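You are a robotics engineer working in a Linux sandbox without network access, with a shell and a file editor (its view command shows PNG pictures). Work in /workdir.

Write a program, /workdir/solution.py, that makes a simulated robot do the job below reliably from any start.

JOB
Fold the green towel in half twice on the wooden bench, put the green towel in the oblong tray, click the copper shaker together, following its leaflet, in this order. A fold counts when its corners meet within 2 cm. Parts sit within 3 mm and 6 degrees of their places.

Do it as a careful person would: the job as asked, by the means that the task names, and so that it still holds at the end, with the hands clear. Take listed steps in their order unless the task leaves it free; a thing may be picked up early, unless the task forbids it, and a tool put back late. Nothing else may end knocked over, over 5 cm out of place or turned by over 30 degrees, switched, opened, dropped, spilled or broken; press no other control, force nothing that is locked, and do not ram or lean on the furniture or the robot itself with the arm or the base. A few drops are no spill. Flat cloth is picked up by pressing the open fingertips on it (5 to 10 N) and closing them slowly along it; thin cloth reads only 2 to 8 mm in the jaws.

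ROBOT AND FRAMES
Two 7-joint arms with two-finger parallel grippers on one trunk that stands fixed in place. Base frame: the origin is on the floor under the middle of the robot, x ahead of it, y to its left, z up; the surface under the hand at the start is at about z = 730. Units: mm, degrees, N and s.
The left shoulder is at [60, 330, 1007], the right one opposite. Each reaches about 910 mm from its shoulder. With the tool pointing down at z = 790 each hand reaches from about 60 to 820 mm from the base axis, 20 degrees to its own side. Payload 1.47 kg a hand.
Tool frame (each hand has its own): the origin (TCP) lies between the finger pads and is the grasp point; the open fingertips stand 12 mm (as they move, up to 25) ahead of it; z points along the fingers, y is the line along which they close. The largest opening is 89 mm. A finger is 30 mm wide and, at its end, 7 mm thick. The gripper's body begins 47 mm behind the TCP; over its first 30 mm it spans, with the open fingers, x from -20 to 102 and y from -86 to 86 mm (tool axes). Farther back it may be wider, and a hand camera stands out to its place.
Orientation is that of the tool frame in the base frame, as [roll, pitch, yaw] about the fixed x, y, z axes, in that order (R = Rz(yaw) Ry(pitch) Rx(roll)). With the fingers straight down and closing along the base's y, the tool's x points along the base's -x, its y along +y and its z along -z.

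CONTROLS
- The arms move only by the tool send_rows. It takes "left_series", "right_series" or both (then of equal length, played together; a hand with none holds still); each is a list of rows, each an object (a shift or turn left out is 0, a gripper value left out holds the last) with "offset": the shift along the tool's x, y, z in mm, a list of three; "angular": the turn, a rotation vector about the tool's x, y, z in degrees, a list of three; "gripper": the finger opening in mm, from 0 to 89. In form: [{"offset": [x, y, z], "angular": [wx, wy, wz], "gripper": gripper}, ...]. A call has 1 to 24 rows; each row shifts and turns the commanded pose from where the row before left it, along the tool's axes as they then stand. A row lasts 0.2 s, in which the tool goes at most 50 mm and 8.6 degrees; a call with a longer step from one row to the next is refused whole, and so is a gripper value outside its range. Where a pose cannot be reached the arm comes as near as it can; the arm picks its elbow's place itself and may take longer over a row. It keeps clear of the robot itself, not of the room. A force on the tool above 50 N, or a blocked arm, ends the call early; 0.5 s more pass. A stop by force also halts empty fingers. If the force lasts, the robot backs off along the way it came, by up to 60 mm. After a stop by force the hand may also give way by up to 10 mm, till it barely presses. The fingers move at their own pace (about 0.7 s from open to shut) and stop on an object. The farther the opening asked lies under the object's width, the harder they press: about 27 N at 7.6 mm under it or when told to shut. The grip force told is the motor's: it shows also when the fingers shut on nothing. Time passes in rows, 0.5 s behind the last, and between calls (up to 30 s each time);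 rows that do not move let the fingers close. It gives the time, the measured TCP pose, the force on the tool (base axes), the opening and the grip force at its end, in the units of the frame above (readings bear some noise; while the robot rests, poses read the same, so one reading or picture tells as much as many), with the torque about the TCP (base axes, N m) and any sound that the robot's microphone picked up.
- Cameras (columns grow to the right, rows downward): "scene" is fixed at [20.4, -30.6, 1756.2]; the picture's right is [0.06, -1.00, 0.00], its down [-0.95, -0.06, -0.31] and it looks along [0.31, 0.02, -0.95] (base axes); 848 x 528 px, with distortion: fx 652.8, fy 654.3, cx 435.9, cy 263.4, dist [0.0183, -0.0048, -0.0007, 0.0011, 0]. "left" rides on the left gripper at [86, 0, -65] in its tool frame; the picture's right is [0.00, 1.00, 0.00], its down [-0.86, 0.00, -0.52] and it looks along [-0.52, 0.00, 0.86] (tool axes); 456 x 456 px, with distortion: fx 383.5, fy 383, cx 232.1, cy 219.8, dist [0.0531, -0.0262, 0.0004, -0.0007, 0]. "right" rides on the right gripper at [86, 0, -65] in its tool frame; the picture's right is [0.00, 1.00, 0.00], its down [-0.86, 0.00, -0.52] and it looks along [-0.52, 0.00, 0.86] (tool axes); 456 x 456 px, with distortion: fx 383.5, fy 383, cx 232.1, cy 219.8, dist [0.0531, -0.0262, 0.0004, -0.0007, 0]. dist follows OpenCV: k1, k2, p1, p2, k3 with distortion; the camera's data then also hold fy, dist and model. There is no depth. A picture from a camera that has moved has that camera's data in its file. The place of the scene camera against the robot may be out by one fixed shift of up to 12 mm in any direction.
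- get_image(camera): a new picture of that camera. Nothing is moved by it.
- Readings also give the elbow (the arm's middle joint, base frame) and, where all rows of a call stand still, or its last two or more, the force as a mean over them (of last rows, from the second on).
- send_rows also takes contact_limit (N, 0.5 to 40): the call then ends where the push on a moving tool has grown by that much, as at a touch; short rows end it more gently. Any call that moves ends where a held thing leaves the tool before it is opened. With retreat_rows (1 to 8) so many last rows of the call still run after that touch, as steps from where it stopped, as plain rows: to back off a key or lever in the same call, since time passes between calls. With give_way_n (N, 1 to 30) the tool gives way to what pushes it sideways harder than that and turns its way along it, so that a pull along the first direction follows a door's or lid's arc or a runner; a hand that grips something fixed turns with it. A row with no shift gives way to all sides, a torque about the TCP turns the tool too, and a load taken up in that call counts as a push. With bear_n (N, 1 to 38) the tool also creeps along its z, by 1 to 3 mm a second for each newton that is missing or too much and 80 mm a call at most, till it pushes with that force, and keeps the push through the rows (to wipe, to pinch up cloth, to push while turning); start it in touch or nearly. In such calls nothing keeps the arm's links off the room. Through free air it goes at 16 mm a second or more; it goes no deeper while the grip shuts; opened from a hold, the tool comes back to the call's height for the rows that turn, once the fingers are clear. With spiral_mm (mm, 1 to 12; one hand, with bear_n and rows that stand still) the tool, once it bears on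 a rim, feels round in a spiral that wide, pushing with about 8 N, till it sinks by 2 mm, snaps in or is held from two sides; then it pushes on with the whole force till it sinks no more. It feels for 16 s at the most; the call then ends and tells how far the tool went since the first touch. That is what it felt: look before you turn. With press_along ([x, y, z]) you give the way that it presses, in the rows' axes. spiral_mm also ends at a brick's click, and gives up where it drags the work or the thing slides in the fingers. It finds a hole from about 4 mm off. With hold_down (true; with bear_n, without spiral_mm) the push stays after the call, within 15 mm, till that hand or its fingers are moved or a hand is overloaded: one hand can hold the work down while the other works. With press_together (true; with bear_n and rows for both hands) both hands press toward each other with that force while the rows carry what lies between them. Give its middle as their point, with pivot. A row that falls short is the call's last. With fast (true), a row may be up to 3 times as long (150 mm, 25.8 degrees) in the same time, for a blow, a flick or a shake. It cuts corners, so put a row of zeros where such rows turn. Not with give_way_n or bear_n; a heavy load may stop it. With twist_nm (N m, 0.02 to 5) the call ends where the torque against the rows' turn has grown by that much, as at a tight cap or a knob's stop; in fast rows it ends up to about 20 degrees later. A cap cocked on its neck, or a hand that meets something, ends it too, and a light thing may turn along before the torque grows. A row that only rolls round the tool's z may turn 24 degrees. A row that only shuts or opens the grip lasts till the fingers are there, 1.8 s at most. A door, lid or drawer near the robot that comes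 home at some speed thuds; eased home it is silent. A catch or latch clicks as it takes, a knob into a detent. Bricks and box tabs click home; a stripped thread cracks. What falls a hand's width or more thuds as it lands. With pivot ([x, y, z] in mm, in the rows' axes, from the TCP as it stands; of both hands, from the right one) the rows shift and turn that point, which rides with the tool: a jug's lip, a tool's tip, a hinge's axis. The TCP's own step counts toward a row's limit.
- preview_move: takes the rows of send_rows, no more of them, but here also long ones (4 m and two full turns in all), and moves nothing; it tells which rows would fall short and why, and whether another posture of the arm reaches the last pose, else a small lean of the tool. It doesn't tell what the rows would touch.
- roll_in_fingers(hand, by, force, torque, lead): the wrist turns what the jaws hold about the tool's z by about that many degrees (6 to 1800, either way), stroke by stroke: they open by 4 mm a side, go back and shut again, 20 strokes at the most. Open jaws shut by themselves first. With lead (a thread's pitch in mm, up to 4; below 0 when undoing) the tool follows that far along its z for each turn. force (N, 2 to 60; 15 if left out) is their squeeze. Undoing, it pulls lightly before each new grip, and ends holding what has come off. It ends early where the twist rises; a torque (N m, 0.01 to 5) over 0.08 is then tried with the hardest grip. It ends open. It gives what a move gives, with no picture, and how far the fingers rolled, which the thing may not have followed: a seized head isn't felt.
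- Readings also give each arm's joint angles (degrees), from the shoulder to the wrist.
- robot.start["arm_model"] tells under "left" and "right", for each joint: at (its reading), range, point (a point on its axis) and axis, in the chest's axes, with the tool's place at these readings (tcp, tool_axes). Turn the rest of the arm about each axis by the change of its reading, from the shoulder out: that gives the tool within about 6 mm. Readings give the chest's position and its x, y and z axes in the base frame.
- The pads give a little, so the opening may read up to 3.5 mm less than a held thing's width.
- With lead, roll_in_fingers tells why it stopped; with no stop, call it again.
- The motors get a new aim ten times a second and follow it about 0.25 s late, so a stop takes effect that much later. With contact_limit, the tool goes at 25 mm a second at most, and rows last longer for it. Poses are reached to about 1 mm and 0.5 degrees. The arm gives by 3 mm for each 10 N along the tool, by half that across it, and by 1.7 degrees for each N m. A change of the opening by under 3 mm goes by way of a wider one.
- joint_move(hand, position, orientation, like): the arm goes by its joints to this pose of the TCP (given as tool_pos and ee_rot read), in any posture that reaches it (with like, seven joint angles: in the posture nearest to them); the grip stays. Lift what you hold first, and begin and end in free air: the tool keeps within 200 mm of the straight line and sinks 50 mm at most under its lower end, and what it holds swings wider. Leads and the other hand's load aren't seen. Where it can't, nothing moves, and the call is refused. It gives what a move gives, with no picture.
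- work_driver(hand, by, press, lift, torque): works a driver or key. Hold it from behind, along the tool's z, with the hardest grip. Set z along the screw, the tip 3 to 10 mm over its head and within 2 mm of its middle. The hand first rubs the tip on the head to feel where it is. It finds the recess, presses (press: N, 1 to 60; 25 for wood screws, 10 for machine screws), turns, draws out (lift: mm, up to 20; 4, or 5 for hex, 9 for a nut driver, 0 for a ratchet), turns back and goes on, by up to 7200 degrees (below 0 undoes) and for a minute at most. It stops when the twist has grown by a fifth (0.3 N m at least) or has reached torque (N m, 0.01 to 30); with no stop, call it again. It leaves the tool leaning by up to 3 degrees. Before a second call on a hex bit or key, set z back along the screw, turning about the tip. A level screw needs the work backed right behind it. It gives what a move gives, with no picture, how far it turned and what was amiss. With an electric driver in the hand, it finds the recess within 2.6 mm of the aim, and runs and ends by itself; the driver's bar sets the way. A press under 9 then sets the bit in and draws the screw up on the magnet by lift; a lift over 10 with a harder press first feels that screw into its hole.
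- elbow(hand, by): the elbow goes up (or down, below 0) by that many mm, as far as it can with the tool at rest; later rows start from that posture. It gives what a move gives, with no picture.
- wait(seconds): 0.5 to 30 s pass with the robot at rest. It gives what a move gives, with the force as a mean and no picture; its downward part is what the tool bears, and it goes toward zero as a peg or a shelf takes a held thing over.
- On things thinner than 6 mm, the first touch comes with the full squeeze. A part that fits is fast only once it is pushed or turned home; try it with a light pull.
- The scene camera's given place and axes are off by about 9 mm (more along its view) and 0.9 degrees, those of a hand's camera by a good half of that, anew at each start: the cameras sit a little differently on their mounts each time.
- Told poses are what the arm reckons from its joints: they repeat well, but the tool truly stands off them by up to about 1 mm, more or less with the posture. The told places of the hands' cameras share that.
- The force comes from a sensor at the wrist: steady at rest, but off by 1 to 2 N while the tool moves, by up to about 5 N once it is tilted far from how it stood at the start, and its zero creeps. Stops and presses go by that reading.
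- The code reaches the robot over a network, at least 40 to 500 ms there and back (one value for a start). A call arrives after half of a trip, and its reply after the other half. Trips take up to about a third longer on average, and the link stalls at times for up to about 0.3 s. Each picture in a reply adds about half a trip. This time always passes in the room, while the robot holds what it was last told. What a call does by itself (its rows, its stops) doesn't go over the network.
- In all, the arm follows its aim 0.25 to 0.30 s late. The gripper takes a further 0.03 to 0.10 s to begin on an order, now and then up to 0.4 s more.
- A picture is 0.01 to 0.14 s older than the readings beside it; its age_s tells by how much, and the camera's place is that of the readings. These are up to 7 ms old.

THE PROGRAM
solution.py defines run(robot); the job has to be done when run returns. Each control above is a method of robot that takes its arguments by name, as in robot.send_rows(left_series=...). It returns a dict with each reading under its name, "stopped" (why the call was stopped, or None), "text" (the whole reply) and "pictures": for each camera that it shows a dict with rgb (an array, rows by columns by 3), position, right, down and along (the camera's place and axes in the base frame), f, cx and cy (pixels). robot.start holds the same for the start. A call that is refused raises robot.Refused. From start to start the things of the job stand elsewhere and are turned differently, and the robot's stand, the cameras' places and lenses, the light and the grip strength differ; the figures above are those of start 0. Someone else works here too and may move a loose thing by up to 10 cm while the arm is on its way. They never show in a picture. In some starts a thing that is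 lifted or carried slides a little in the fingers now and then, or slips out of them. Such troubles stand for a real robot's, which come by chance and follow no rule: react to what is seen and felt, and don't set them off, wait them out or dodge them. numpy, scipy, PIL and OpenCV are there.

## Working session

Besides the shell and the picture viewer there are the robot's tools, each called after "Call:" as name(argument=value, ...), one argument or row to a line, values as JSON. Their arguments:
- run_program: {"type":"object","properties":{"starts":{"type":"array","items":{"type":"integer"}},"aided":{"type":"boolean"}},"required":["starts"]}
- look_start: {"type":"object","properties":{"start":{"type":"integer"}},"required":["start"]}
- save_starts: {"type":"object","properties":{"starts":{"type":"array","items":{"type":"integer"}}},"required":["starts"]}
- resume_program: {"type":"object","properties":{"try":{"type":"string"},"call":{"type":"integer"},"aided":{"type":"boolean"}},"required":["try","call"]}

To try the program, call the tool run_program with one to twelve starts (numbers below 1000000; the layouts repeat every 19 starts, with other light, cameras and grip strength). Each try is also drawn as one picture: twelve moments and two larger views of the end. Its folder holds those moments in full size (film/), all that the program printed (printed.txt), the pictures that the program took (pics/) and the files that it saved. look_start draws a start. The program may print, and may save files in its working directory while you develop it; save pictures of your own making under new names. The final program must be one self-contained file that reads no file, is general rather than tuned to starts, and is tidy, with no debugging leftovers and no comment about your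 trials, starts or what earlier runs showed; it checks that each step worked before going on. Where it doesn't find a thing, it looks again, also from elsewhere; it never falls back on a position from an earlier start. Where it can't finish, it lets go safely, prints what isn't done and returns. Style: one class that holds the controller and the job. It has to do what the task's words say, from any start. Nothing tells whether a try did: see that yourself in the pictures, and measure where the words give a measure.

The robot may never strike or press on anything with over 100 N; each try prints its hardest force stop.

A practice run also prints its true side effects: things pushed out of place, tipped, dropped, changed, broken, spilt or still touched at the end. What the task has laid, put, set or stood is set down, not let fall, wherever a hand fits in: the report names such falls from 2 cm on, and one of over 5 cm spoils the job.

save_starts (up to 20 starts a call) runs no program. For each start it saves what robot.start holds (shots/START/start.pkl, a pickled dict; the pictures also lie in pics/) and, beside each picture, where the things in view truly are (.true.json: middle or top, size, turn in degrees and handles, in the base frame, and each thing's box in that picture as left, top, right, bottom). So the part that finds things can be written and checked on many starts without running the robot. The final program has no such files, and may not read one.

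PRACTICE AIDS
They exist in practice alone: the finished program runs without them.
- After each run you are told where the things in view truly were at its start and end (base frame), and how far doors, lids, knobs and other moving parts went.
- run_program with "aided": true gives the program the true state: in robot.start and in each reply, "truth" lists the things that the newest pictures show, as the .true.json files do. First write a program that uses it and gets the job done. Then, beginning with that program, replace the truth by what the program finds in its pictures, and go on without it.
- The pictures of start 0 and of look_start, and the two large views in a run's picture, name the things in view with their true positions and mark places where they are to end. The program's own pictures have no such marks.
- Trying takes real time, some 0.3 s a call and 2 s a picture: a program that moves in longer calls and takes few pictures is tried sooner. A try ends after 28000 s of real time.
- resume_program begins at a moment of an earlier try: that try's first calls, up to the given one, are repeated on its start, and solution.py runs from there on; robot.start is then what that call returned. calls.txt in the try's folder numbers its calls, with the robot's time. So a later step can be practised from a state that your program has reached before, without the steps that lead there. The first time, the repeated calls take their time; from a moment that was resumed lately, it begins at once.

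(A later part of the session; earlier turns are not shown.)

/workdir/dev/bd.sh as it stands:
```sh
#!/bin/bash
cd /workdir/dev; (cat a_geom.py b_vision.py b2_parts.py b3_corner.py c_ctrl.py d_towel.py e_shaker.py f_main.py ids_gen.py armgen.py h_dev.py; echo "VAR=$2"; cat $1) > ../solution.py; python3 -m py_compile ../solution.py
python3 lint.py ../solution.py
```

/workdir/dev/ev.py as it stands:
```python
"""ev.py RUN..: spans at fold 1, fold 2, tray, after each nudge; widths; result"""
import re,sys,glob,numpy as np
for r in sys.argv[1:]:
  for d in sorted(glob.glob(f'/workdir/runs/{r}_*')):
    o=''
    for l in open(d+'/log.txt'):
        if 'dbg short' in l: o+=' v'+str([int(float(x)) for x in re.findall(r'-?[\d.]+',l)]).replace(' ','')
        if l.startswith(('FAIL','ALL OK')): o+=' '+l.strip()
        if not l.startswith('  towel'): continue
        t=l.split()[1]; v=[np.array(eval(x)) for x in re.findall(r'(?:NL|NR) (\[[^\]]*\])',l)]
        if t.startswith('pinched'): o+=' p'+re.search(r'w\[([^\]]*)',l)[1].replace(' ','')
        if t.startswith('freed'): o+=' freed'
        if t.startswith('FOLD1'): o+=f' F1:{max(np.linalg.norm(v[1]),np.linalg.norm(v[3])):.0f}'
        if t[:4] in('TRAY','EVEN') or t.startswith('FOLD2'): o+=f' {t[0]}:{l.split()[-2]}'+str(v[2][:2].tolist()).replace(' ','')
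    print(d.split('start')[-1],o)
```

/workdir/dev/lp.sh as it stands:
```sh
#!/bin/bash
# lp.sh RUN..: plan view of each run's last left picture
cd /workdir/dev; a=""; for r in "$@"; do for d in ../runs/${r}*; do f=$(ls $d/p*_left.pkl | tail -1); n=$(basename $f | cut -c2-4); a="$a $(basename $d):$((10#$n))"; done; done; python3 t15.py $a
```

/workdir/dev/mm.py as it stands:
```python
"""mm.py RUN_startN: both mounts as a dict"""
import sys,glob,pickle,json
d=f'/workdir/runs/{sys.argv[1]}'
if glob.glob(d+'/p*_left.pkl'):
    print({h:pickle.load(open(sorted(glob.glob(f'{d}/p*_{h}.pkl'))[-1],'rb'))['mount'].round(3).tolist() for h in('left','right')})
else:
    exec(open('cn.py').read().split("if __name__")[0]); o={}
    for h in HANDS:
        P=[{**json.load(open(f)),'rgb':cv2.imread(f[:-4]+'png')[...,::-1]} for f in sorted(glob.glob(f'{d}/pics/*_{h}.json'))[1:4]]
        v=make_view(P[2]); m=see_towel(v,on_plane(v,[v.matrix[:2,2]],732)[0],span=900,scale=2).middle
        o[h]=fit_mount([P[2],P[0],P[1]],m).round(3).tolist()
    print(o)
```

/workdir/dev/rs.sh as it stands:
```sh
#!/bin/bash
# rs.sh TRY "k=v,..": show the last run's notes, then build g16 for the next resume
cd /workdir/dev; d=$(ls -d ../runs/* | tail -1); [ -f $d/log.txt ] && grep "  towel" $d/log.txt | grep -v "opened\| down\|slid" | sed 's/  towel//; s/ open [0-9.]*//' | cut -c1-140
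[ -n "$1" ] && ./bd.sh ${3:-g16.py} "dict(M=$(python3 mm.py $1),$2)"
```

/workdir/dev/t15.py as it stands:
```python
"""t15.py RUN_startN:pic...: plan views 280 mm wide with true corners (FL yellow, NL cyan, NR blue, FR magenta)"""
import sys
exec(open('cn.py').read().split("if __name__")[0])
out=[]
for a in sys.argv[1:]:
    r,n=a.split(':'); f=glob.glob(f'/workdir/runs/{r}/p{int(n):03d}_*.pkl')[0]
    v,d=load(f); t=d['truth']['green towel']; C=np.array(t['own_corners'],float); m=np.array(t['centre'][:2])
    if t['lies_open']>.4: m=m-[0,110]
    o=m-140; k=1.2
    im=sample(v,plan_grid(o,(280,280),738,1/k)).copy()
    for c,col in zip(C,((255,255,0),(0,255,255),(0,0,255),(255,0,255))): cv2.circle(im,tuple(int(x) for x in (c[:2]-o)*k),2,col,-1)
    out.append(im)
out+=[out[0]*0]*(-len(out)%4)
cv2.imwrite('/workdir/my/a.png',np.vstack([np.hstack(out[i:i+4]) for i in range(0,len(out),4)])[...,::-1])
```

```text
truly, at the start (base frame, mm): green towel middle [610.0, -12.0, 731.0], its own corners [[770.0, 201.0, 731.0], [470.0, 207.0, 731.0], [457.0, -215.0, 731.0], [757.0, -221.0, 732.0]], 100% lying open; wooden bench top [699.0, -301.0, 730.0], turned 90.0 degrees; tray top [557.0, 325.0, 734.0], turned -92.0 degrees; shaker boot middle [616.0, -306.0, 739.0], turned -133.0 degrees; shaker tin middle [642.0, -427.0, 774.0], turned -113.0 degrees; strainer middle [518.0, -366.0, 737.0], turned -82.0 degrees; shaker dome middle [738.0, -314.0, 751.0], turned 172.0 degrees; shaker cap middle [448.0, -403.0, 739.0], turned 95.0 degrees; blue box right front ear middle [463.0, -554.0, 731.0], turned to -0.0 degrees (shut 90.0, open 0.0); blue box inner wall middle [578.0, -501.0, 731.0], turned to 0.0 degrees (shut 90.0, open 0.0); blue box wall top middle [578.0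, -528.0, 731.0], turned to -0.0 degrees (shut 90.0, open 0.0); blue box front wall middle [578.0, -555.0, 731.0], turned to -0.0 degrees (shut 90.0, open 0.0); blue box right side middle [463.0, -666.0, 731.0], turned to 0.0 degrees (shut 90.0, open 0.0); blue box middle [578.0, -666.0, 731.0], turned -180.0 degrees; blue box left front ear middle [694.0, -554.0, 731.0], turned to -0.0 degrees (shut 90.0, open 0.0); brandy middle [762.0, -479.0, 739.0], turned -90.0 degrees
truly, at the end (base frame, mm): green towel middle [553.0, 330.0, 746.0], its own corners [[458.0, 276.0, 737.0], [460.0, 281.0, 735.0], [461.0, 270.0, 741.0], [452.0, 272.0, 739.0]], 22% lying open; wooden bench top [699.0, -301.0, 730.0], turned 90.0 degrees; tray top [557.0, 325.0, 734.0], turned -92.0 degrees; shaker boot middle [616.0, -306.0, 739.0], turned -133.0 degrees; shaker tin middle [642.0, -427.0, 774.0], turned -113.0 degrees; strainer middle [518.0, -366.0, 737.0], turned -82.0 degrees; shaker dome middle [738.0, -314.0, 751.0], turned 172.0 degrees; shaker cap middle [448.0, -403.0, 739.0], turned 95.0 degrees; blue box right front ear middle [463.0, -554.0, 731.0], turned to -0.0 degrees (shut 90.0, open 0.0); ring handle middle [555.0, 530.0, 760.0], turned 90.0 degrees; blue box right side middle [463.0, -666.0, 731.0], turned to 0.0 degrees (shut 90.0, open 0.0); blue box inner wall middle [578.0, -501.0, 731.0], turned to 0.0 degrees (shut 90.0, open 0.0); blue box wall top middle [578.0, -528.0, 731.0], turned to -0.0 degrees (shut 90.0, open 0.0); cover ring middle [555.0, 605.0, 736.0], turned 90.0 degrees; blue box front wall middle [578.0, -555.0, 731.0], turned to -0.0 degrees (shut 90.0, open 0.0); oblong tray middle [557.0, 325.0, 740.0], turned -92.0 degrees
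truly, parts that move: blue box right front ear turns from 90 (shut) to 0 (open) degrees: -0 at the start, -0 to -0 on the way, -0 at the end; blue box inner wall turns from 90 (shut) to 0 (open) degrees: 0 at the start, 0 to 0 on the way, 0 at the end; blue box wall top turns from 90 (shut) to 0 (open) degrees: -0 at the start, -0 to -0 on the way, -0 at the end; blue box front wall turns from 90 (shut) to 0 (open) degrees: -0 at the start, -0 to -0 on the way, -0 at the end; blue box right side turns from 90 (shut) to 0 (open) degrees: 0 at the start, 0 to 0 on the way, 0 at the end; blue box left front ear turns from 90 (shut) to 0 (open) degrees: -0 at the start, -0 to -0 on the way, -0 at the end

start 52: the program ran to its end; ended at 242 s after 120 calls; force stops 0; side effects: none; picture: runs/084_start52/film.png
truly, at the start (base frame, mm): green towel middle [457.0, 92.0, 731.0], its own corners [[616.0, 305.0, 731.0], [316.0, 311.0, 731.0], [304.0, -112.0, 731.0], [604.0, -117.0, 732.0]], 100% lying open; wooden bench top [549.0, -201.0, 730.0], turned 90.0 degrees; tray top [491.0, 414.0, 734.0], turned -89.0 degrees; shaker boot middle [418.0, -223.0, 739.0], turned -20.0 degrees; shaker tin middle [519.0, -294.0, 774.0], turned 166.0 degrees; strainer middle [425.0, -321.0, 737.0], turned 69.0 degrees; shaker dome middle [523.0, -196.0, 751.0], turned -98.0 degrees; shaker cap middle [303.0, -345.0, 739.0], turned -48.0 degrees; brandy middle [612.0, -380.0, 739.0], turned -90.0 degrees; blue box left front ear middle [544.0, -454.0, 731.0], turned to -0.0 degrees (shut 90.0, open 0.0); blue box inner wall middle [428.0, -401.0, 731.0], turned to 0.0 degrees (shut 90.0, open 0.0); curacao middle [612.0, -485.0, 739.0], turned -90.0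 degrees; blue box wall top middle [428.0, -428.0, 731.0], turned to -0.0 degrees (shut 90.0, open 0.0); blue box front wall middle [428.0, -456.0, 731.0], turned to -0.0 degrees (shut 90.0, open 0.0); shaker leaflet middle [721.0, -87.0, 863.0], turned -90.0 degrees; blue box left side middle [544.0, -566.0, 731.0], turned to 0.0 degrees (shut 90.0, open 0.0)
truly, at the end (base frame, mm): green towel middle [487.0, 418.0, 747.0], its own corners [[398.0, 356.0, 737.0], [401.0, 359.0, 735.0], [413.0, 355.0, 743.0], [398.0, 355.0, 738.0]], 20% lying open; wooden bench top [549.0, -201.0, 730.0], turned 90.0 degrees; tray top [492.0, 420.0, 734.0], turned -91.0 degrees; shaker boot middle [418.0, -223.0, 739.0], turned -20.0 degrees; shaker tin middle [519.0, -294.0, 774.0], turned 166.0 degrees; strainer middle [425.0, -321.0, 737.0], turned 69.0 degrees; shaker dome middle [523.0, -196.0, 751.0], turned -98.0 degrees; shaker cap middle [303.0, -345.0, 739.0], turned -48.0 degrees; blue box right front ear middle [312.0, -454.0, 731.0], turned to -0.0 degrees (shut 90.0, open 0.0); blue box right side middle [312.0, -566.0, 731.0], turned to 0.0 degrees (shut 90.0, open 0.0); blue box front wall middle [428.0, -456.0, 731.0], turned to -0.0 degrees (shut 90.0, open 0.0); blue box wall top middle [428.0, -428.0, 731.0], turned to -0.0 degrees (shut 90.0, open 0.0); blue box inner wall middle [428.0, -401.0, 731.0], turned to 0.0 degrees (shut 90.0, open 0.0); ring handle middle [405.0, 630.0, 760.0], turned 90.0 degrees; blue box middle [428.0, -566.0, 731.0], turned 180.0 degrees; oblong tray middle [492.0, 420.0, 740.0], turned -91.0 degrees
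truly, parts that move: blue box left front ear turns from 90 (shut) to 0 (open) degrees: -0 at the start, -0 to -0 on the way, -0 at the end; blue box inner wall turns from 90 (shut) to 0 (open) degrees: 0 at the start, 0 to 0 on the way, 0 at the end; blue box wall top turns from 90 (shut) to 0 (open) degrees: -0 at the start, -0 to -0 on the way, -0 at the end; blue box front wall turns from 90 (shut) to 0 (open) degrees: -0 at the start, -0 to -0 on the way, -0 at the end; blue box left side turns from 90 (shut) to 0 (open) degrees: 0 at the start, 0 to 0 on the way, 0 at the end; blue box right front ear turns from 90 (shut) to 0 (open) degrees: -0 at the start, -0 to -0 on the way, -0 at the end; blue box right side turns from 90 (shut) to 0 (open) degrees: 0 at the start, 0 to 0 on the way, 0 at the end; blue box right back ear turns from 90 (shut) to 0 (open) degrees: 0 at the start, 0 to 0 on the way, 0 at the end

start 53: the program ran to its end; ended at 220 s after 110 calls; force stops 0; side effects: none; picture: runs/084_start53/film.png
truly, at the start (base frame, mm): green towel middle [585.0, 38.0, 731.0], its own corners [[743.0, 253.0, 731.0], [443.0, 256.0, 731.0], [434.0, -167.0, 731.0], [734.0, -170.0, 732.0]], 100% lying open; wooden bench top [649.0, -251.0, 730.0], turned 90.0 degrees; tray top [575.0, 367.0, 734.0], turned -90.0 degrees; shaker boot middle [668.0, -314.0, 739.0], turned 39.0 degrees; shaker tin middle [548.0, -342.0, 774.0], turned -168.0 degrees; strainer middle [408.0, -224.0, 737.0], turned 83.0 degrees; shaker dome middle [670.0, -219.0, 751.0], turned 97.0 degrees; shaker cap middle [475.0, -356.0, 739.0], turned -156.0 degrees; blue box right front ear middle [413.0, -504.0, 731.0], turned to -0.0 degrees (shut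 90.0, open 0.0); blue box inner wall middle [528.0, -451.0, 731.0], turned to 0.0 degrees (shut 90.0, open 0.0); blue box wall top middle [528.0, -478.0, 731.0], turned to -0.0 degrees (shut 90.0, open 0.0); blue box front wall middle [528.0, -505.0, 731.0], turned to -0.0 degrees (shut 90.0, open 0.0); blue box right side middle [413.0, -616.0, 731.0], turned to 0.0 degrees (shut 90.0, open 0.0); blue box left front ear middle [644.0, -504.0, 731.0], turned to -0.0 degrees (shut 90.0, open 0.0); blue box middle [528.0, -616.0, 731.0], turned -180.0 degrees; brandy middle [712.0, -429.0, 739.0], turned -90.0 degrees
truly, at the end (base frame, mm): green towel middle [572.0, 370.0, 747.0], its own corners [[483.0, 313.0, 737.0], [486.0, 318.0, 735.0], [488.0, 311.0, 744.0], [480.0, 310.0, 740.0]], 19% lying open; wooden bench top [649.0, -251.0, 730.0], turned 90.0 degrees; tray top [576.0, 371.0, 734.0], turned -91.0 degrees; shaker boot middle [668.0, -314.0, 739.0], turned 39.0 degrees; shaker tin middle [548.0, -342.0, 774.0], turned -168.0 degrees; strainer middle [408.0, -224.0, 737.0], turned 83.0 degrees; shaker dome middle [670.0, -219.0, 751.0], turned 97.0 degrees; shaker cap middle [475.0, -356.0, 739.0], turned -156.0 degrees; blue box right front ear middle [413.0, -504.0, 731.0], turned to -0.0 degrees (shut 90.0, open 0.0); blue box right side middle [413.0, -616.0, 731.0], turned to 0.0 degrees (shut 90.0, open 0.0); ring handle middle [505.0, 580.0, 760.0], turned 90.0 degrees; blue box wall top middle [528.0, -478.0, 731.0], turned to -0.0 degrees (shut 90.0, open 0.0); blue box inner wall middle [528.0, -451.0, 731.0], turned to 0.0 degrees (shut 90.0, open 0.0); blue box front wall middle [528.0, -505.0, 731.0], turned to -0.0 degrees (shut 90.0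, open 0.0); blue box middle [528.0, -616.0, 731.0], turned -180.0 degrees; blue box right back ear middle [413.0, -726.0, 731.0], turned to 0.0 degrees (shut 90.0, open 0.0)
truly, parts that move: blue box right front ear turns from 90 (shut) to 0 (open) degrees: -0 at the start, -0 to -0 on the way, -0 at the end; blue box inner wall turns from 90 (shut) to 0 (open) degrees: 0 at the start, 0 to 0 on the way, 0 at the end; blue box wall top turns from 90 (shut) to 0 (open) degrees: -0 at the start, -0 to -0 on the way, -0 at the end; blue box front wall turns from 90 (shut) to 0 (open) degrees: -0 at the start, -0 to -0 on the way, -0 at the end; blue box right side turns from 90 (shut) to 0 (open) degrees: 0 at the start, 0 to 0 on the way, 0 at the end; blue box left front ear turns from 90 (shut) to 0 (open) degrees: -0 at the start, -0 to -0 on the way, -0 at the end; blue box right back ear turns from 90 (shut) to 0 (open) degrees: 0 at the start, 0 to 0 on the way, 0 at the end

start 54: the program ran to its end; ended at 242 s after 119 calls; force stops 0; side effects: none; picture: runs/084_start54/film.png
truly, at the start (base frame, mm): green towel middle [505.0, 129.0, 731.0], its own corners [[662.0, 344.0, 731.0], [362.0, 347.0, 731.0], [354.0, -76.0, 731.0], [654.0, -79.0, 732.0]], 100% lying open; wooden bench top [599.0, -151.0, 730.0], turned 90.0 degrees; tray top [550.0, 451.0, 734.0], turned -90.0 degrees; shaker boot middle [472.0, -175.0, 739.0], turned 39.0 degrees; shaker tin middle [456.0, -278.0, 774.0], turned 164.0 degrees; strainer middle [360.0, -131.0, 737.0], turned -27.0 degrees; shaker dome middle [626.0, -163.0, 751.0], turned 150.0 degrees; shaker cap middle [634.0, -247.0, 739.0], turned -128.0 degrees; blue box inner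 wall middle [478.0, -351.0, 731.0], turned to 0.0 degrees (shut 90.0, open 0.0); blue box wall top middle [478.0, -378.0, 731.0], turned to -0.0 degrees (shut 90.0, open 0.0); blue box right front ear middle [363.0, -404.0, 731.0], turned to -0.0 degrees (shut 90.0, open 0.0); blue box front wall middle [478.0, -405.0, 731.0], turned to -0.0 degrees (shut 90.0, open 0.0); brandy middle [662.0, -329.0, 739.0], turned -90.0 degrees; blue box left front ear middle [594.0, -404.0, 731.0], turned to -0.0 degrees (shut 90.0, open 0.0); oblong tray middle [550.0, 451.0, 740.0], turned -90.0 degrees; blue box right side middle [363.0, -516.0, 731.0], turned to 0.0 degrees (shut 90.0, open 0.0)
truly, at the end (base frame, mm): green towel middle [549.0, 438.0, 744.0], its own corners [[469.0, 370.0, 736.0], [467.0, 378.0, 735.0], [471.0, 356.0, 743.0], [466.0, 356.0, 735.0]], 23% lying open; wooden bench top [599.0, -151.0, 730.0], turned 90.0 degrees; tray top [550.0, 452.0, 734.0], turned -90.0 degrees; shaker boot middle [472.0, -175.0, 739.0], turned 39.0 degrees; shaker tin middle [456.0, -278.0, 774.0], turned 164.0 degrees; strainer middle [360.0, -131.0, 737.0], turned -27.0 degrees; shaker dome middle [626.0, -163.0, 751.0], turned 150.0 degrees; shaker cap middle [634.0, -247.0, 739.0], turned -128.0 degrees; blue box right side middle [363.0, -516.0, 731.0], turned to 0.0 degrees (shut 90.0, open 0.0); blue box right front ear middle [363.0, -404.0, 731.0], turned to -0.0 degrees (shut 90.0, open 0.0); blue box right back ear middle [363.0, -626.0, 731.0], turned to 0.0 degrees (shut 90.0, open 0.0); blue box middle [478.0, -516.0, 731.0], turned -180.0 degrees; blue box front wall middle [478.0, -405.0, 731.0], turned to -0.0 degrees (shut 90.0, open 0.0); blue box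 wall top middle [478.0, -378.0, 731.0], turned to -0.0 degrees (shut 90.0, open 0.0); blue box inner wall middle [478.0, -351.0, 731.0], turned to 0.0 degrees (shut 90.0, open 0.0); blue box back wall middle [478.0, -627.0, 731.0], turned to -0.0 degrees (shut 90.0, open 0.0)
truly, parts that move: blue box inner wall turns from 90 (shut) to 0 (open) degrees: 0 at the start, 0 to 0 on the way, 0 at the end; blue box wall top turns from 90 (shut) to 0 (open) degrees: -0 at the start, -0 to -0 on the way, -0 at the end; blue box right front ear turns from 90 (shut) to 0 (open) degrees: -0 at the start, -0 to -0 on the way, -0 at the end; blue box front wall turns from 90 (shut) to 0 (open) degrees: -0 at the start, -0 to -0 on the way, -0 at the end; blue box left front ear turns from 90 (shut) to 0 (open) degrees: -0 at the start, -0 to -0 on the way, -0 at the end; blue box right side turns from 90 (shut) to 0 (open) degrees: 0 at the start, 0 to 0 on the way, 0 at the end; blue box right back ear turns from 90 (shut) to 0 (open) degrees: 0 at the start, 0 to 0 on the way, 0 at the end; blue box back wall turns from 90 (shut) to 0 (open) degrees: -0 at the start, -0 to -0 on the way, -0 at the end

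start 55: the program ran to its end; ended at 236 s after 114 calls; force stops 0; side effects: none; picture: runs/084_start55/film.png
truly, at the start (base frame, mm): green towel middle [568.0, -44.0, 731.0], its own corners [[721.0, 174.0, 731.0], [421.0, 170.0, 731.0], [422.0, -253.0, 731.0], [722.0, -248.0, 732.0]], 100% lying open; wooden bench top [699.0, -301.0, 730.0], turned 90.0 degrees; tray top [625.0, 328.0, 734.0], turned -89.0 degrees; shaker boot middle [447.0, -424.0, 739.0], turned -21.0 degrees; shaker tin middle [736.0, -310.0, 774.0], turned 73.0 degrees; strainer middle [454.0, -289.0, 737.0], turned -71.0 degrees; shaker dome middle [568.0, -296.0, 751.0], turned -158.0 degrees; shaker cap middle [533.0, -380.0, 739.0], turned 162.0 degrees; blue box inner wall middle [578.0, -501.0, 731.0], turned to 0.0 degrees (shut 90.0, open 0.0); blue box right front ear middle [462.0, -554.0, 731.0], turned to -0.0 degrees (shut 90.0, open 0.0); blue box wall top middle [578.0, -528.0, 731.0], turned to -0.0 degrees (shut 90.0, open 0.0); blue box front wall middle [578.0, -556.0, 731.0], turned to -0.0 degrees (shut 90.0, open 0.0); oblong tray middle [625.0, 328.0, 740.0], turned -89.0 degrees; blue box right side middle [462.0, -666.0, 731.0], turned to 0.0 degrees (shut 90.0, open 0.0); blue box left front ear middle [694.0, -554.0, 731.0], turned to -0.0 degrees (shut 90.0, open 0.0)
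truly, at the end (base frame, mm): green towel middle [624.0, 333.0, 746.0], its own corners [[530.0, 278.0, 737.0], [534.0, 279.0, 735.0], [532.0, 272.0, 742.0], [528.0, 270.0, 739.0]], 21% lying open; wooden bench top [699.0, -301.0, 730.0], turned 90.0 degrees; tray top [625.0, 328.0, 734.0], turned -89.0 degrees; shaker boot middle [447.0, -424.0, 739.0], turned -21.0 degrees; shaker tin middle [736.0, -310.0, 774.0], turned 73.0 degrees; strainer middle [454.0, -289.0, 737.0], turned -71.0 degrees; shaker dome middle [568.0, -296.0, 751.0], turned -158.0 degrees; shaker cap middle [533.0, -380.0, 739.0], turned 162.0 degrees; blue box right front ear middle [462.0, -554.0, 731.0], turned to -0.0 degrees (shut 90.0, open 0.0); ring handle middle [555.0, 530.0, 760.0], turned 90.0 degrees; blue box right side middle [462.0, -666.0, 731.0], turned to 0.0 degrees (shut 90.0, open 0.0); blue box inner wall middle [578.0, -501.0, 731.0], turned to 0.0 degrees (shut 90.0, open 0.0); blue box wall top middle [578.0, -528.0, 731.0], turned to -0.0 degrees (shut 90.0, open 0.0); cover ring middle [555.0, 605.0, 736.0], turned 90.0 degrees; blue box front wall middle [578.0, -556.0, 731.0], turned to -0.0 degrees (shut 90.0, open 0.0)
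truly, parts that move: blue box inner wall turns from 90 (shut) to 0 (open) degrees: 0 at the start, 0 to 0 on the way, 0 at the end; blue box right front ear turns from 90 (shut) to 0 (open) degrees: -0 at the start, -0 to -0 on the way, -0 at the end; blue box wall top turns from 90 (shut) to 0 (open) degrees: -0 at the start, -0 to -0 on the way, -0 at the end; blue box front wall turns from 90 (shut) to 0 (open) degrees: -0 at the start, -0 to -0 on the way, -0 at the end; blue box right side turns from 90 (shut) to 0 (open) degrees: 0 at the start, 0 to 0 on the way, 0 at the end; blue box left front ear turns from 90 (shut) to 0 (open) degrees: -0 at the start, -0 to -0 on the way, -0 at the end

start 56: the program ran to its end; ended at 197 s after 100 calls; force stops 0; side effects: none; picture: runs/084_start56/film.png
truly, at the start (base frame, mm): green towel middle [543.0, 72.0, 731.0], its own corners [[708.0, 281.0, 731.0], [409.0, 295.0, 731.0], [385.0, -127.0, 731.0], [684.0, -141.0, 732.0]], 100% lying open; wooden bench top [649.0, -201.0, 730.0], turned 90.0 degrees; tray top [513.0, 420.0, 734.0], turned -86.0 degrees; shaker boot middle [648.0, -273.0, 739.0], turned 91.0 degrees; shaker tin middle [570.0, -189.0, 774.0], turned 19.0 degrees; strainer middle [557.0, -331.0, 737.0], turned 17.0 degrees; shaker dome middle [436.0, -205.0, 751.0], turned 147.0 degrees; shaker cap middle [453.0, -335.0, 739.0], turned -124.0 degrees; blue box inner wall middle [528.0, -401.0, 731.0], turned to 0.0 degrees (shut 90.0, open 0.0); blue box wall top middle [528.0, -428.0, 731.0], turned to -0.0 degrees (shut 90.0, open 0.0); blue box front wall middle [528.0, -455.0, 731.0], turned to -0.0 degrees (shut 90.0, open 0.0); blue box right front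 ear middle [413.0, -454.0, 731.0], turned to -0.0 degrees (shut 90.0, open 0.0); brandy middle [712.0, -379.0, 739.0], turned -90.0 degrees; blue box left front ear middle [644.0, -454.0, 731.0], turned to -0.0 degrees (shut 90.0, open 0.0); blue box middle [528.0, -566.0, 731.0], turned -180.0 degrees; blue box right side middle [413.0, -566.0, 731.0], turned to 0.0 degrees (shut 90.0, open 0.0)
truly, at the end (base frame, mm): green towel middle [502.0, 419.0, 747.0], its own corners [[410.0, 355.0, 737.0], [411.0, 357.0, 735.0], [420.0, 358.0, 743.0], [408.0, 359.0, 739.0]], 22% lying open; wooden bench top [649.0, -201.0, 730.0], turned 90.0 degrees; tray top [513.0, 420.0, 734.0], turned -86.0 degrees; shaker boot middle [648.0, -273.0, 739.0], turned 91.0 degrees; shaker tin middle [570.0, -189.0, 774.0], turned 19.0 degrees; strainer middle [557.0, -331.0, 737.0], turned 17.0 degrees; shaker dome middle [436.0, -205.0, 751.0], turned 147.0 degrees; shaker cap middle [453.0, -335.0, 739.0], turned -124.0 degrees; blue box right front ear middle [413.0, -454.0, 731.0], turned to -0.0 degrees (shut 90.0, open 0.0); blue box right side middle [413.0, -566.0, 731.0], turned to 0.0 degrees (shut 90.0, open 0.0); oblong tray middle [513.0, 420.0, 740.0], turned -86.0 degrees; blue box front wall middle [528.0, -455.0, 731.0], turned to -0.0 degrees (shut 90.0, open 0.0); blue box wall top middle [528.0, -428.0, 731.0], turned to -0.0 degrees (shut 90.0, open 0.0); ring handle middle [505.0, 630.0, 760.0], turned 90.0 degrees; blue box right back ear middle [413.0, -676.0, 731.0], turned to 0.0 degrees (shut 90.0, open 0.0); blue box inner wall middle [528.0, -401.0, 731.0], turned to 0.0 degrees (shut 90.0, open 0.0)
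truly, parts that move: blue box inner wall turns from 90 (shut) to 0 (open) degrees: 0 at the start, 0 to 0 on the way, 0 at the end; blue box wall top turns from 90 (shut) to 0 (open) degrees: -0 at the start, -0 to -0 on the way, -0 at the end; blue box front wall turns from 90 (shut) to 0 (open) degrees: -0 at the start, -0 to -0 on the way, -0 at the end; blue box right front ear turns from 90 (shut) to 0 (open) degrees: -0 at the start, -0 to -0 on the way, -0 at the end; blue box left front ear turns from 90 (shut) to 0 (open) degrees: -0 at the start, -0 to -0 on the way, -0 at the end; blue box right side turns from 90 (shut) to 0 (open) degrees: 0 at the start, 0 to 0 on the way, 0 at the end; blue box right back ear turns from 90 (shut) to 0 (open) degrees: 0 at the start, 0 to 0 on the way, 0 at the end; blue box back wall turns from 90 (shut) to 0 (open) degrees: -0 at the start, -0 to -0 on the way, -0 at the end

start 57: the program ran to its end; ended at 238 s after 113 calls; force stops 0; side effects: none; picture: runs/084_start57/film.png
truly, at the start (base frame, mm): green towel middle [405.0, 29.0, 731.0], its own corners [[563.0, 244.0, 731.0], [262.0, 247.0, 731.0], [254.0, -176.0, 731.0], [554.0, -179.0, 732.0]], 100% lying open; wooden bench top [499.0, -251.0, 730.0], turned 90.0 degrees; tray top [375.0, 375.0, 734.0], turned -90.0 degrees; shaker boot middle [414.0, -257.0, 739.0], turned 8.0 degrees; shaker tin middle [443.0, -345.0, 774.0], turned -84.0 degrees; strainer middle [294.0, -267.0, 737.0], turned 77.0 degrees; shaker dome middle [514.0, -225.0, 751.0], turned 74.0 degrees; shaker cap middle [264.0, -369.0, 739.0], turned -141.0 degrees; blue box inner wall middle [378.0, -451.0, 731.0], turned to 0.0 degrees (shut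 90.0, open 0.0); blue box wall top middle [378.0, -478.0, 731.0], turned to -0.0 degrees (shut 90.0, open 0.0); blue box left front ear middle [494.0, -504.0, 731.0], turned to -0.0 degrees (shut 90.0, open 0.0); brandy middle [562.0, -430.0, 739.0], turned -90.0 degrees; blue box front wall middle [378.0, -505.0, 731.0], turned to -0.0 degrees (shut 90.0, open 0.0); curacao middle [562.0, -535.0, 739.0], turned -90.0 degrees; shaker leaflet middle [702.0, -170.0, 863.0], turned -90.0 degrees; blue box left side middle [494.0, -616.0, 731.0], turned to 0.0 degrees (shut 90.0, open 0.0)
truly, at the end (base frame, mm): green towel middle [369.0, 371.0, 743.0], its own corners [[271.0, 300.0, 737.0], [278.0, 297.0, 735.0], [289.0, 315.0, 744.0], [275.0, 299.0, 738.0]], 23% lying open; wooden bench top [499.0, -251.0, 730.0], turned 90.0 degrees; tray top [375.0, 375.0, 734.0], turned -90.0 degrees; shaker boot middle [414.0, -257.0, 739.0], turned 8.0 degrees; shaker tin middle [443.0, -345.0, 774.0], turned -84.0 degrees; strainer middle [294.0, -267.0, 737.0], turned 77.0 degrees; shaker dome middle [514.0, -225.0, 751.0], turned 74.0 degrees; shaker cap middle [264.0, -369.0, 739.0], turned -141.0 degrees; ring handle middle [355.0, 580.0, 760.0], turned 90.0 degrees; blue box right front ear middle [263.0, -504.0, 731.0], turned to -0.0 degrees (shut 90.0, open 0.0); blue box wall top middle [378.0, -478.0, 731.0], turned to -0.0 degrees (shut 90.0, open 0.0); blue box inner wall middle [378.0, -451.0, 731.0], turned to 0.0 degrees (shut 90.0, open 0.0); blue box front wall middle [378.0, -505.0, 731.0], turned to -0.0 degrees (shut 90.0, open 0.0); oblong tray middle [375.0, 375.0, 740.0], turned -90.0 degrees; green shot cup middle [440.0, 580.0, 758.0], turned 90.0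 degrees; blue box right side middle [263.0, -616.0, 731.0], turned to 0.0 degrees (shut 90.0, open 0.0)
truly, parts that move: blue box inner wall turns from 90 (shut) to 0 (open) degrees: 0 at the start, 0 to 0 on the way, 0 at the end; blue box wall top turns from 90 (shut) to 0 (open) degrees: -0 at the start, -0 to -0 on the way, -0 at the end; blue box left front ear turns from 90 (shut) to 0 (open) degrees: -0 at the start, -0 to -0 on the way, -0 at the end; blue box front wall turns from 90 (shut) to 0 (open) degrees: -0 at the start, -0 to -0 on the way, -0 at the end; blue box left side turns from 90 (shut) to 0 (open) degrees: 0 at the start, 0 to 0 on the way, 0 at the end; blue box right front ear turns from 90 (shut) to 0 (open) degrees: -0 at the start, -0 to -0 on the way, -0 at the end; blue box right side turns from 90 (shut) to 0 (open) degrees: 0 at the start, 0 to 0 on the way, 0 at the end

start 58: the program ran to its end; ended at 234 s after 109 calls; force stops 0; side effects: none; picture: runs/084_start58/film.png
truly, at the start (base frame, mm): green towel middle [537.0, 39.0, 731.0], its own corners [[690.0, 255.0, 731.0], [390.0, 253.0, 731.0], [390.0, -170.0, 731.0], [690.0, -166.0, 732.0]], 100% lying open; wooden bench top [649.0, -251.0, 730.0], turned 90.0 degrees; shaker boot middle [499.0, -354.0, 739.0], turned -81.0 degrees; shaker tin middle [654.0, -279.0, 774.0], turned 81.0 degrees; strainer middle [495.0, -266.0, 737.0], turned -4.0 degrees; shaker dome middle [405.0, -267.0, 751.0], turned -80.0 degrees; shaker cap middle [381.0, -362.0, 739.0], turned -176.0 degrees; blue box right front ear middle [413.0, -504.0, 731.0], turned to -0.0 degrees (shut 90.0, open 0.0); blue box inner wall middle [528.0, -451.0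, 731.0], turned to 0.0 degrees (shut 90.0, open 0.0); blue box wall top middle [528.0, -478.0, 731.0], turned to -0.0 degrees (shut 90.0, open 0.0); blue box front wall middle [528.0, -505.0, 731.0], turned to -0.0 degrees (shut 90.0, open 0.0); blue box right side middle [413.0, -616.0, 731.0], turned to 0.0 degrees (shut 90.0, open 0.0); blue box left front ear middle [644.0, -504.0, 731.0], turned to -0.0 degrees (shut 90.0, open 0.0); oblong tray middle [541.0, 354.0, 740.0], turned -89.0 degrees; blue box middle [528.0, -616.0, 731.0], turned -180.0 degrees; brandy middle [712.0, -429.0, 739.0], turned -90.0 degrees
truly, at the end (base frame, mm): green towel middle [542.0, 360.0, 743.0], its own corners [[446.0, 289.0, 737.0], [446.0, 297.0, 735.0], [465.0, 294.0, 745.0], [444.0, 285.0, 738.0]], 23% lying open; wooden bench top [649.0, -251.0, 730.0], turned 90.0 degrees; tray top [542.0, 362.0, 734.0], turned -92.0 degrees; shaker boot middle [499.0, -354.0, 739.0], turned -81.0 degrees; shaker tin middle [654.0, -279.0, 774.0], turned 81.0 degrees; strainer middle [495.0, -266.0, 737.0], turned -4.0 degrees; shaker dome middle [405.0, -267.0, 751.0], turned -80.0 degrees; shaker cap middle [381.0, -362.0, 739.0], turned -176.0 degrees; blue box right front ear middle [413.0, -504.0, 731.0], turned to -0.0 degrees (shut 90.0, open 0.0); blue box right side middle [413.0, -616.0, 731.0], turned to 0.0 degrees (shut 90.0, open 0.0); ring handle middle [505.0, 580.0, 760.0], turned 90.0 degrees; blue box wall top middle [528.0, -478.0, 731.0], turned to -0.0 degrees (shut 90.0, open 0.0); blue box inner wall middle [528.0, -451.0, 731.0], turned to 0.0 degrees (shut 90.0, open 0.0); blue box front wall middle [528.0, -505.0, 731.0], turned to -0.0 degrees (shut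 90.0, open 0.0); oblong tray middle [542.0, 362.0, 740.0], turned -92.0 degrees; cover ring middle [505.0, 655.0, 736.0], turned 90.0 degrees
truly, parts that move: blue box right front ear turns from 90 (shut) to 0 (open) degrees: -0 at the start, -0 to -0 on the way, -0 at the end; blue box inner wall turns from 90 (shut) to 0 (open) degrees: 0 at the start, 0 to 0 on the way, 0 at the end; blue box wall top turns from 90 (shut) to 0 (open) degrees: -0 at the start, -0 to -0 on the way, -0 at the end; blue box front wall turns from 90 (shut) to 0 (open) degrees: -0 at the start, -0 to -0 on the way, -0 at the end; blue box right side turns from 90 (shut) to 0 (open) degrees: 0 at the start, 0 to 0 on the way, 0 at the end; blue box left front ear turns from 90 (shut) to 0 (open) degrees: -0 at the start, -0 to -0 on the way, -0 at the end; blue box right back ear turns from 90 (shut) to 0 (open) degrees: 0 at the start, 0 to 0 on the way, 0 at the end

start 66: the program ran to its end; ended at 221 s after 110 calls; force stops 0; side effects: none; picture: runs/084_start66/film.png
truly, at the start (base frame, mm): green towel middle [534.0, 84.0, 731.0], its own corners [[697.0, 295.0, 731.0], [397.0, 305.0, 731.0], [378.0, -117.0, 731.0], [678.0, -127.0, 732.0]], 100% lying open; wooden bench top [649.0, -201.0, 730.0], turned 90.0 degrees; tray top [559.0, 409.0, 734.0], turned -90.0 degrees; shaker boot middle [574.0, -214.0, 739.0], turned 88.0 degrees; shaker tin middle [545.0, -310.0, 774.0], turned -145.0 degrees; strainer middle [430.0, -239.0, 737.0], turned 93.0 degrees; shaker dome middle [692.0, -240.0, 751.0], turned 143.0 degrees; shaker cap middle [414.0, -318.0, 739.0], turned 138.0 degrees; blue box inner wall middle [528.0, -401.0, 731.0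], turned to 0.0 degrees (shut 90.0, open 0.0); brandy middle [712.0, -379.0, 739.0], turned -90.0 degrees; blue box wall top middle [528.0, -428.0, 731.0], turned to -0.0 degrees (shut 90.0, open 0.0); blue box left front ear middle [644.0, -454.0, 731.0], turned to -0.0 degrees (shut 90.0, open 0.0); blue box front wall middle [528.0, -455.0, 731.0], turned to -0.0 degrees (shut 90.0, open 0.0); curacao middle [712.0, -484.0, 739.0], turned -90.0 degrees; blue box right front ear middle [413.0, -454.0, 731.0], turned to -0.0 degrees (shut 90.0, open 0.0); blue box left side middle [644.0, -566.0, 731.0], turned to 0.0 degrees (shut 90.0, open 0.0)
truly, at the end (base frame, mm): green towel middle [558.0, 423.0, 745.0], its own corners [[457.0, 364.0, 736.0], [463.0, 361.0, 735.0], [463.0, 358.0, 742.0], [455.0, 358.0, 738.0]], 22% lying open; wooden bench top [649.0, -201.0, 730.0], turned 90.0 degrees; tray top [561.0, 416.0, 734.0], turned -92.0 degrees; shaker boot middle [574.0, -214.0, 739.0], turned 88.0 degrees; shaker tin middle [545.0, -310.0, 774.0], turned -145.0 degrees; strainer middle [430.0, -239.0, 737.0], turned 93.0 degrees; shaker dome middle [692.0, -240.0, 751.0], turned 143.0 degrees; shaker cap middle [414.0, -318.0, 739.0], turned 138.0 degrees; blue box right front ear middle [413.0, -454.0, 731.0], turned to -0.0 degrees (shut 90.0, open 0.0); blue box right side middle [413.0, -566.0, 731.0], turned to 0.0 degrees (shut 90.0, open 0.0); blue box front wall middle [528.0, -455.0, 731.0], turned to -0.0 degrees (shut 90.0, open 0.0); blue box wall top middle [528.0, -428.0, 731.0], turned to -0.0 degrees (shut 90.0, open 0.0); ring handle middle [505.0, 630.0, 760.0], turned 90.0 degrees; blue box right back ear middle [413.0, -676.0, 731.0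], turned to 0.0 degrees (shut 90.0, open 0.0); blue box inner wall middle [528.0, -401.0, 731.0], turned to 0.0 degrees (shut 90.0, open 0.0); blue box middle [528.0, -566.0, 731.0], turned -180.0 degrees
truly, parts that move: blue box inner wall turns from 90 (shut) to 0 (open) degrees: 0 at the start, 0 to 0 on the way, 0 at the end; blue box wall top turns from 90 (shut) to 0 (open) degrees: -0 at the start, -0 to -0 on the way, -0 at the end; blue box left front ear turns from 90 (shut) to 0 (open) degrees: -0 at the start, -0 to -0 on the way, -0 at the end; blue box front wall turns from 90 (shut) to 0 (open) degrees: -0 at the start, -0 to -0 on the way, -0 at the end; blue box right front ear turns from 90 (shut) to 0 (open) degrees: -0 at the start, -0 to -0 on the way, -0 at the end; blue box left side turns from 90 (shut) to 0 (open) degrees: 0 at the start, 0 to 0 on the way, 0 at the end; blue box right side turns from 90 (shut) to 0 (open) degrees: 0 at the start, 0 to 0 on the way, 0 at the end; blue box right back ear turns from 90 (shut) to 0 (open) degrees: 0 at the start, 0 to 0 on the way, 0 at the end
```

```bash
cd /workdir/dev && python3 ev.py 084; python3 st.py 084 | tail -4; ./lp.sh 084
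```

```text
40  p3.1,2.7 F1:12 p8.6 p2.3 F:108[-23,-63] p7.0 T:105[49,-31] v[-34,-29] E:103[41,-51] v[-35,-13] E:103[39,-52] v[-36,-9] FAIL the towel's corners no longer meet
42  p3.5,3.2 F1:11 p9.1 F:8[0,-2] p7.7 T:9[4,0] v[-11,0] ALL OK
50  p3.6,3.6 F1:13 p8.1 F:15[7,7] p9.6 T:19[-9,14] p9.9 T:37[25,12] v[-18,-40] E:35[15,-9] v[-17,-38] E:44[15,-36] v[-16,-36] E:55[14,-44] v[-20,-28] FAIL the towel's corners no longer meet
51  p3.0,3.0 F1:9 p6.7 F:14[-12,0] p7.8 T:13[1,-11] v[-14,0] ALL OK
52  p4.1,2.9 F1:11 p7.9 F:10[1,-1] p7.9 T:16[12,-4] v[-22,-1] FAIL the towel's corners no longer meet
53  p3.6,2.8 F1:9 p7.1 F:11[-3,3] p5.6 T:12[2,-7] v[-12,-1] ALL OK
54  p2.9,2.9 F1:11 p7.9 F:7[0,0] p8.8 T:13[10,0] v[-4,-42] E:24[4,-22] v[-10,-1] ALL OK
55  p2.8,2.8 F1:7 p6.4 F:12[-4,4] p7.6 T:12[-2,-7] v[-8,-1] ALL OK
56  p4.8,2.7 F1:9 p6.9 F:10[-1,-3] p7.2 T:13[9,1] v[-18,-1] ALL OK
57  p2.9,2.3 F1:18 p9.3 p7.2 F:15[-1,-7] p7.5 T:24[11,18] v[-17,-14] FAIL the towel's corners no longer meet
58  p2.7,2.7 F1:12 p6.8 F:11[3,5] p8.2 T:24[19,-3] v[-22,-10] FAIL the towel's corners no longer meet
66  p3.2,3.6 F1:15 p7.6 F:13[3,5] p7.6 T:10[0,-3] v[-9,-6] ALL OK
FOLD1 12 mean [-3.9  0.9  6.  -4.1  7.4  6.4  0.   0.   0.  11.1] sd [2.7 1.6 1.1 3.8 1.9 1.8 0.  0.  0.  2.5]
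FOLD2 12 mean [-4.2  1.5  2.1 -1.  -2.2  3.8 -2.5 -4.3  8.1 19.5] sd [ 2.6  1.7  1.  13.6 27.9  1.1  7.6 18.1  2.6 26.8]
pre 12 mean [ -1.6  -8.    1.8   2.3  -8.7   3.1   4.8 -11.4   9.8  23.8] sd [ 2.4  7.5  0.9 27.1 11.2  1.9 11.5 17.7  6.6 26.8]
TRAY 12 mean [-2.5 -2.5  1.8  3.8 -1.1  4.2 11.7 -2.9  7.6 24. ] sd [ 2.7  4.5  0.4 27.1 10.4  2.2 13.6 11.5  2.  25.6]
```

View /workdir/my/a.png

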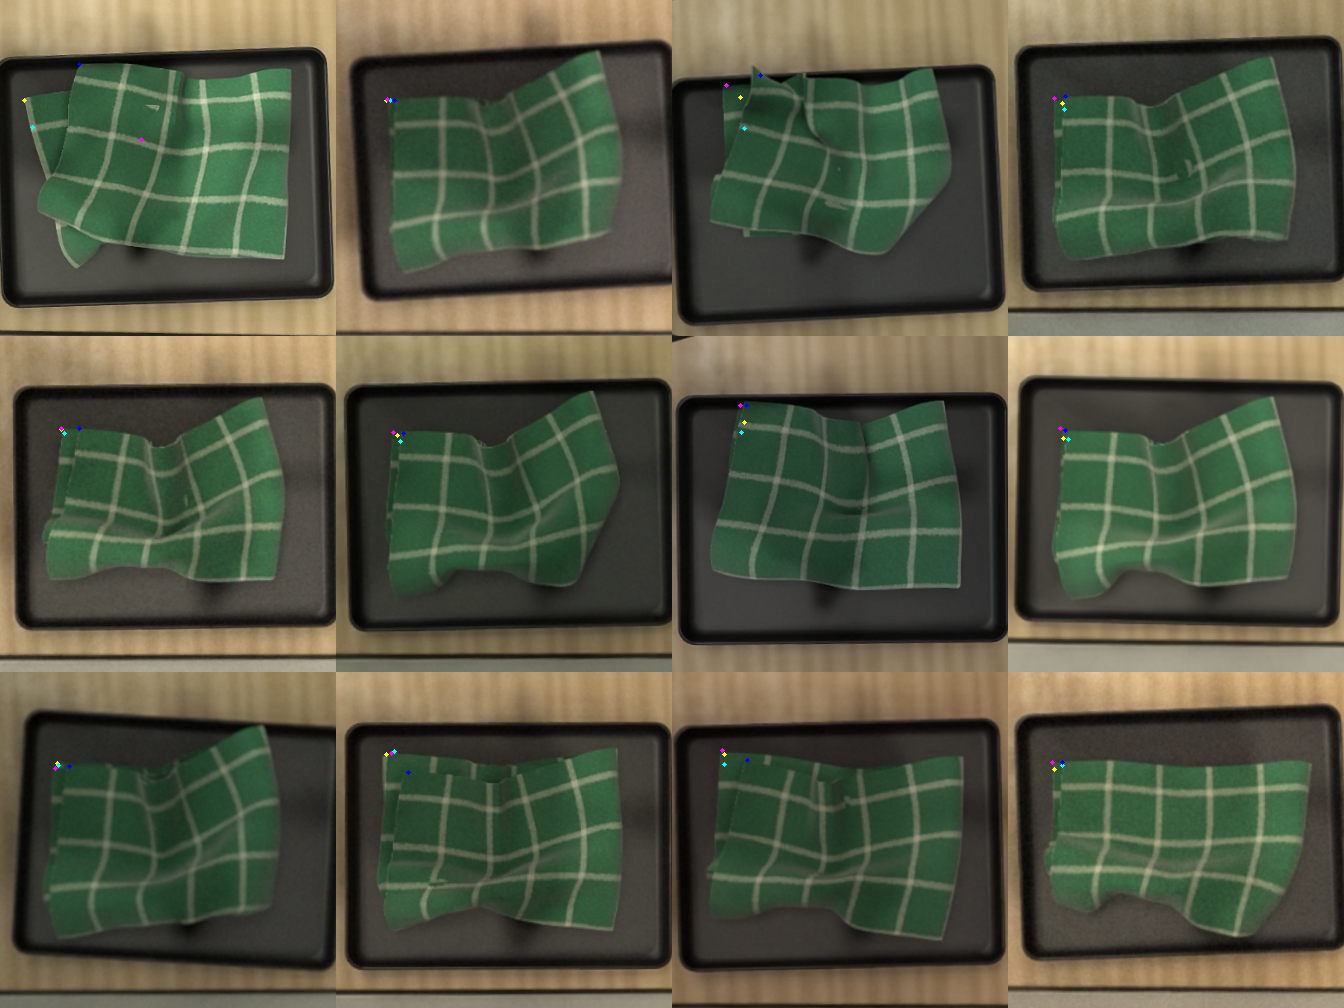

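```bash
cd /workdir/dev; grep -h "dbg rest" ../runs/084_start40/log.txt | tr '\n' ' '; echo; grep -H "dbg inside" ../runs/084_*/log.txt ../runs/069_*/log.txt| sed 's/.*start//; s/.log.txt: *dbg inside//; s/\[.*//' | tr '\n' ','; echo; for d in ../runs/084_* ../runs/069_*; do echo -n "$(basename $d | sed s/.*start//):"; grep -m1 "dbg match" $d/log.txt | cut -c13-; done | grep "\["; for s in 52 58 57 53 50; do echo -n "$s: "; grep -B2 "towel slid" ../runs/084_start$s/log.txt | grep -o "^#[0-9]* \[rise<slide" | cut -d' ' -f1| tr '\n' ' '; done; for s in 069_start47 084_start57 069_start48 084_start66 069_start38; do grep "FOLD1" ../runs/$s/log.txt | cut -c1-110; done; ./rs.sh 084_start58 "D=72,lane=-27,yaws=[15]*5,h=36,pitch=10" g17.py | tail -0
```

```text
   dbg rest 11.7    dbg rest 10.77    dbg rest 5.0    dbg rest 52.24 
40 -15.65 ,42 -3.6 ,50 2.94 ,50 -7.86 ,51 -11.59 ,52 -6.76 ,53 -4.6 ,54 -3.79 ,55 -11.58 ,56 1.09 ,57 -18.49 ,58 -20.24 ,66 -12.38 ,38 0.86 ,39 -19.0 ,41 -13.0 ,43 -15.61 ,44 -21.11 ,45 -10.28 ,46 -21.43 ,47 -15.88 ,48 -21.05 ,49 -15.12 ,
40: 0.54[33, 28] 0.38[-6, -15] 0.34[36, -7]
42: 0.90[7, 41] 0.75[9, -2] 0.52[42, 45]
50: 0.45[16, 37] 0.42[29, -18] 0.36[21, 3]
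51: 0.67[9, 37] 0.63[12, -4] 0.42[43, 43]
52: 0.58[20, 0] 0.53[5, 55] 0.15[36, 52]
53: 0.77[5, 41] 0.69[10, -1] 0.35[39, 50]
54: 0.70[0, 40] 0.54[47, 26] 0.50[11, -1]
55: 0.77[5, 1] 0.73[1, 42] 0.38[36, 5]
56: 0.82[9, 41] 0.69[16, -2] 0.35[41, 48]
57: 0.82[16, 13] 0.70[12, 54] 0.32[32, -19]
58: 0.71[22, 8] 0.63[12, 48] 0.37[35, -18]
66: 0.99[10, -1] 0.64[9, 38] 0.03[-28, 20]
38: 0.90[16, 5] 0.87[18, 46] 0.34[40, 16]
39: 0.95[6, 4] 0.95[1, 44] 0.68[34, 53]
40:41: 0.97[4, 2] 0.96[-1, 42] 0.57[32, 51]
42:43: 0.98[12, 2] 0.97[9, 43] 0.06[-27, 29]
44: 0.94[0, 11] 0.85[1, 51] 0.72[36, 15]
45: 0.96[8, 44] 0.96[4, 4] 0.73[43, 46]
46: 0.96[0, 43] 0.91[6, 3] 0.70[33, 54]
47: 0.89[-2, 54] 0.69[3, 14] 0.34[37, -14]
48: 0.96[4, 43] 0.94[6, 2] 0.59[37, 51]
49: 0.98[12, 2] 0.96[5, 41] 0.28[37, 52]
52: #33 #63 #101 58: #33 #90 57: #94 53: #33 #91 50: #36 #66 #109 #146 #154 #162   towel FOLD1 NL [388, 306, 731] FL-NL [3, 9, 7] NR-NL [-14, -421, 0] FR-NR [-9, 15, 6] top 747 open 0.52 span
  towel FOLD1 NL [260, 244, 731] FL-NL [-9, 3, 4] NR-NL [-22, -416, 0] FR-NR [-11, 10, 10] top 746 open 0.51 s
  towel FOLD1 NL [313, 303, 731] FL-NL [0, 1, 12] NR-NL [-2, -421, 0] FR-NR [11, 4, 13] top 746 open 0.52 span
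  towel FOLD1 NL [389, 301, 731] FL-NL [-2, 3, 5] NR-NL [-29, -416, 0] FR-NR [-6, 9, 10] top 747 open 0.52 spa
  towel FOLD1 NL [257, 247, 731] FL-NL [-7, 0, 4] NR-NL [-24, -421, 0] FR-NR [-5, 8, 10] top 748 open 0.52 spa
```

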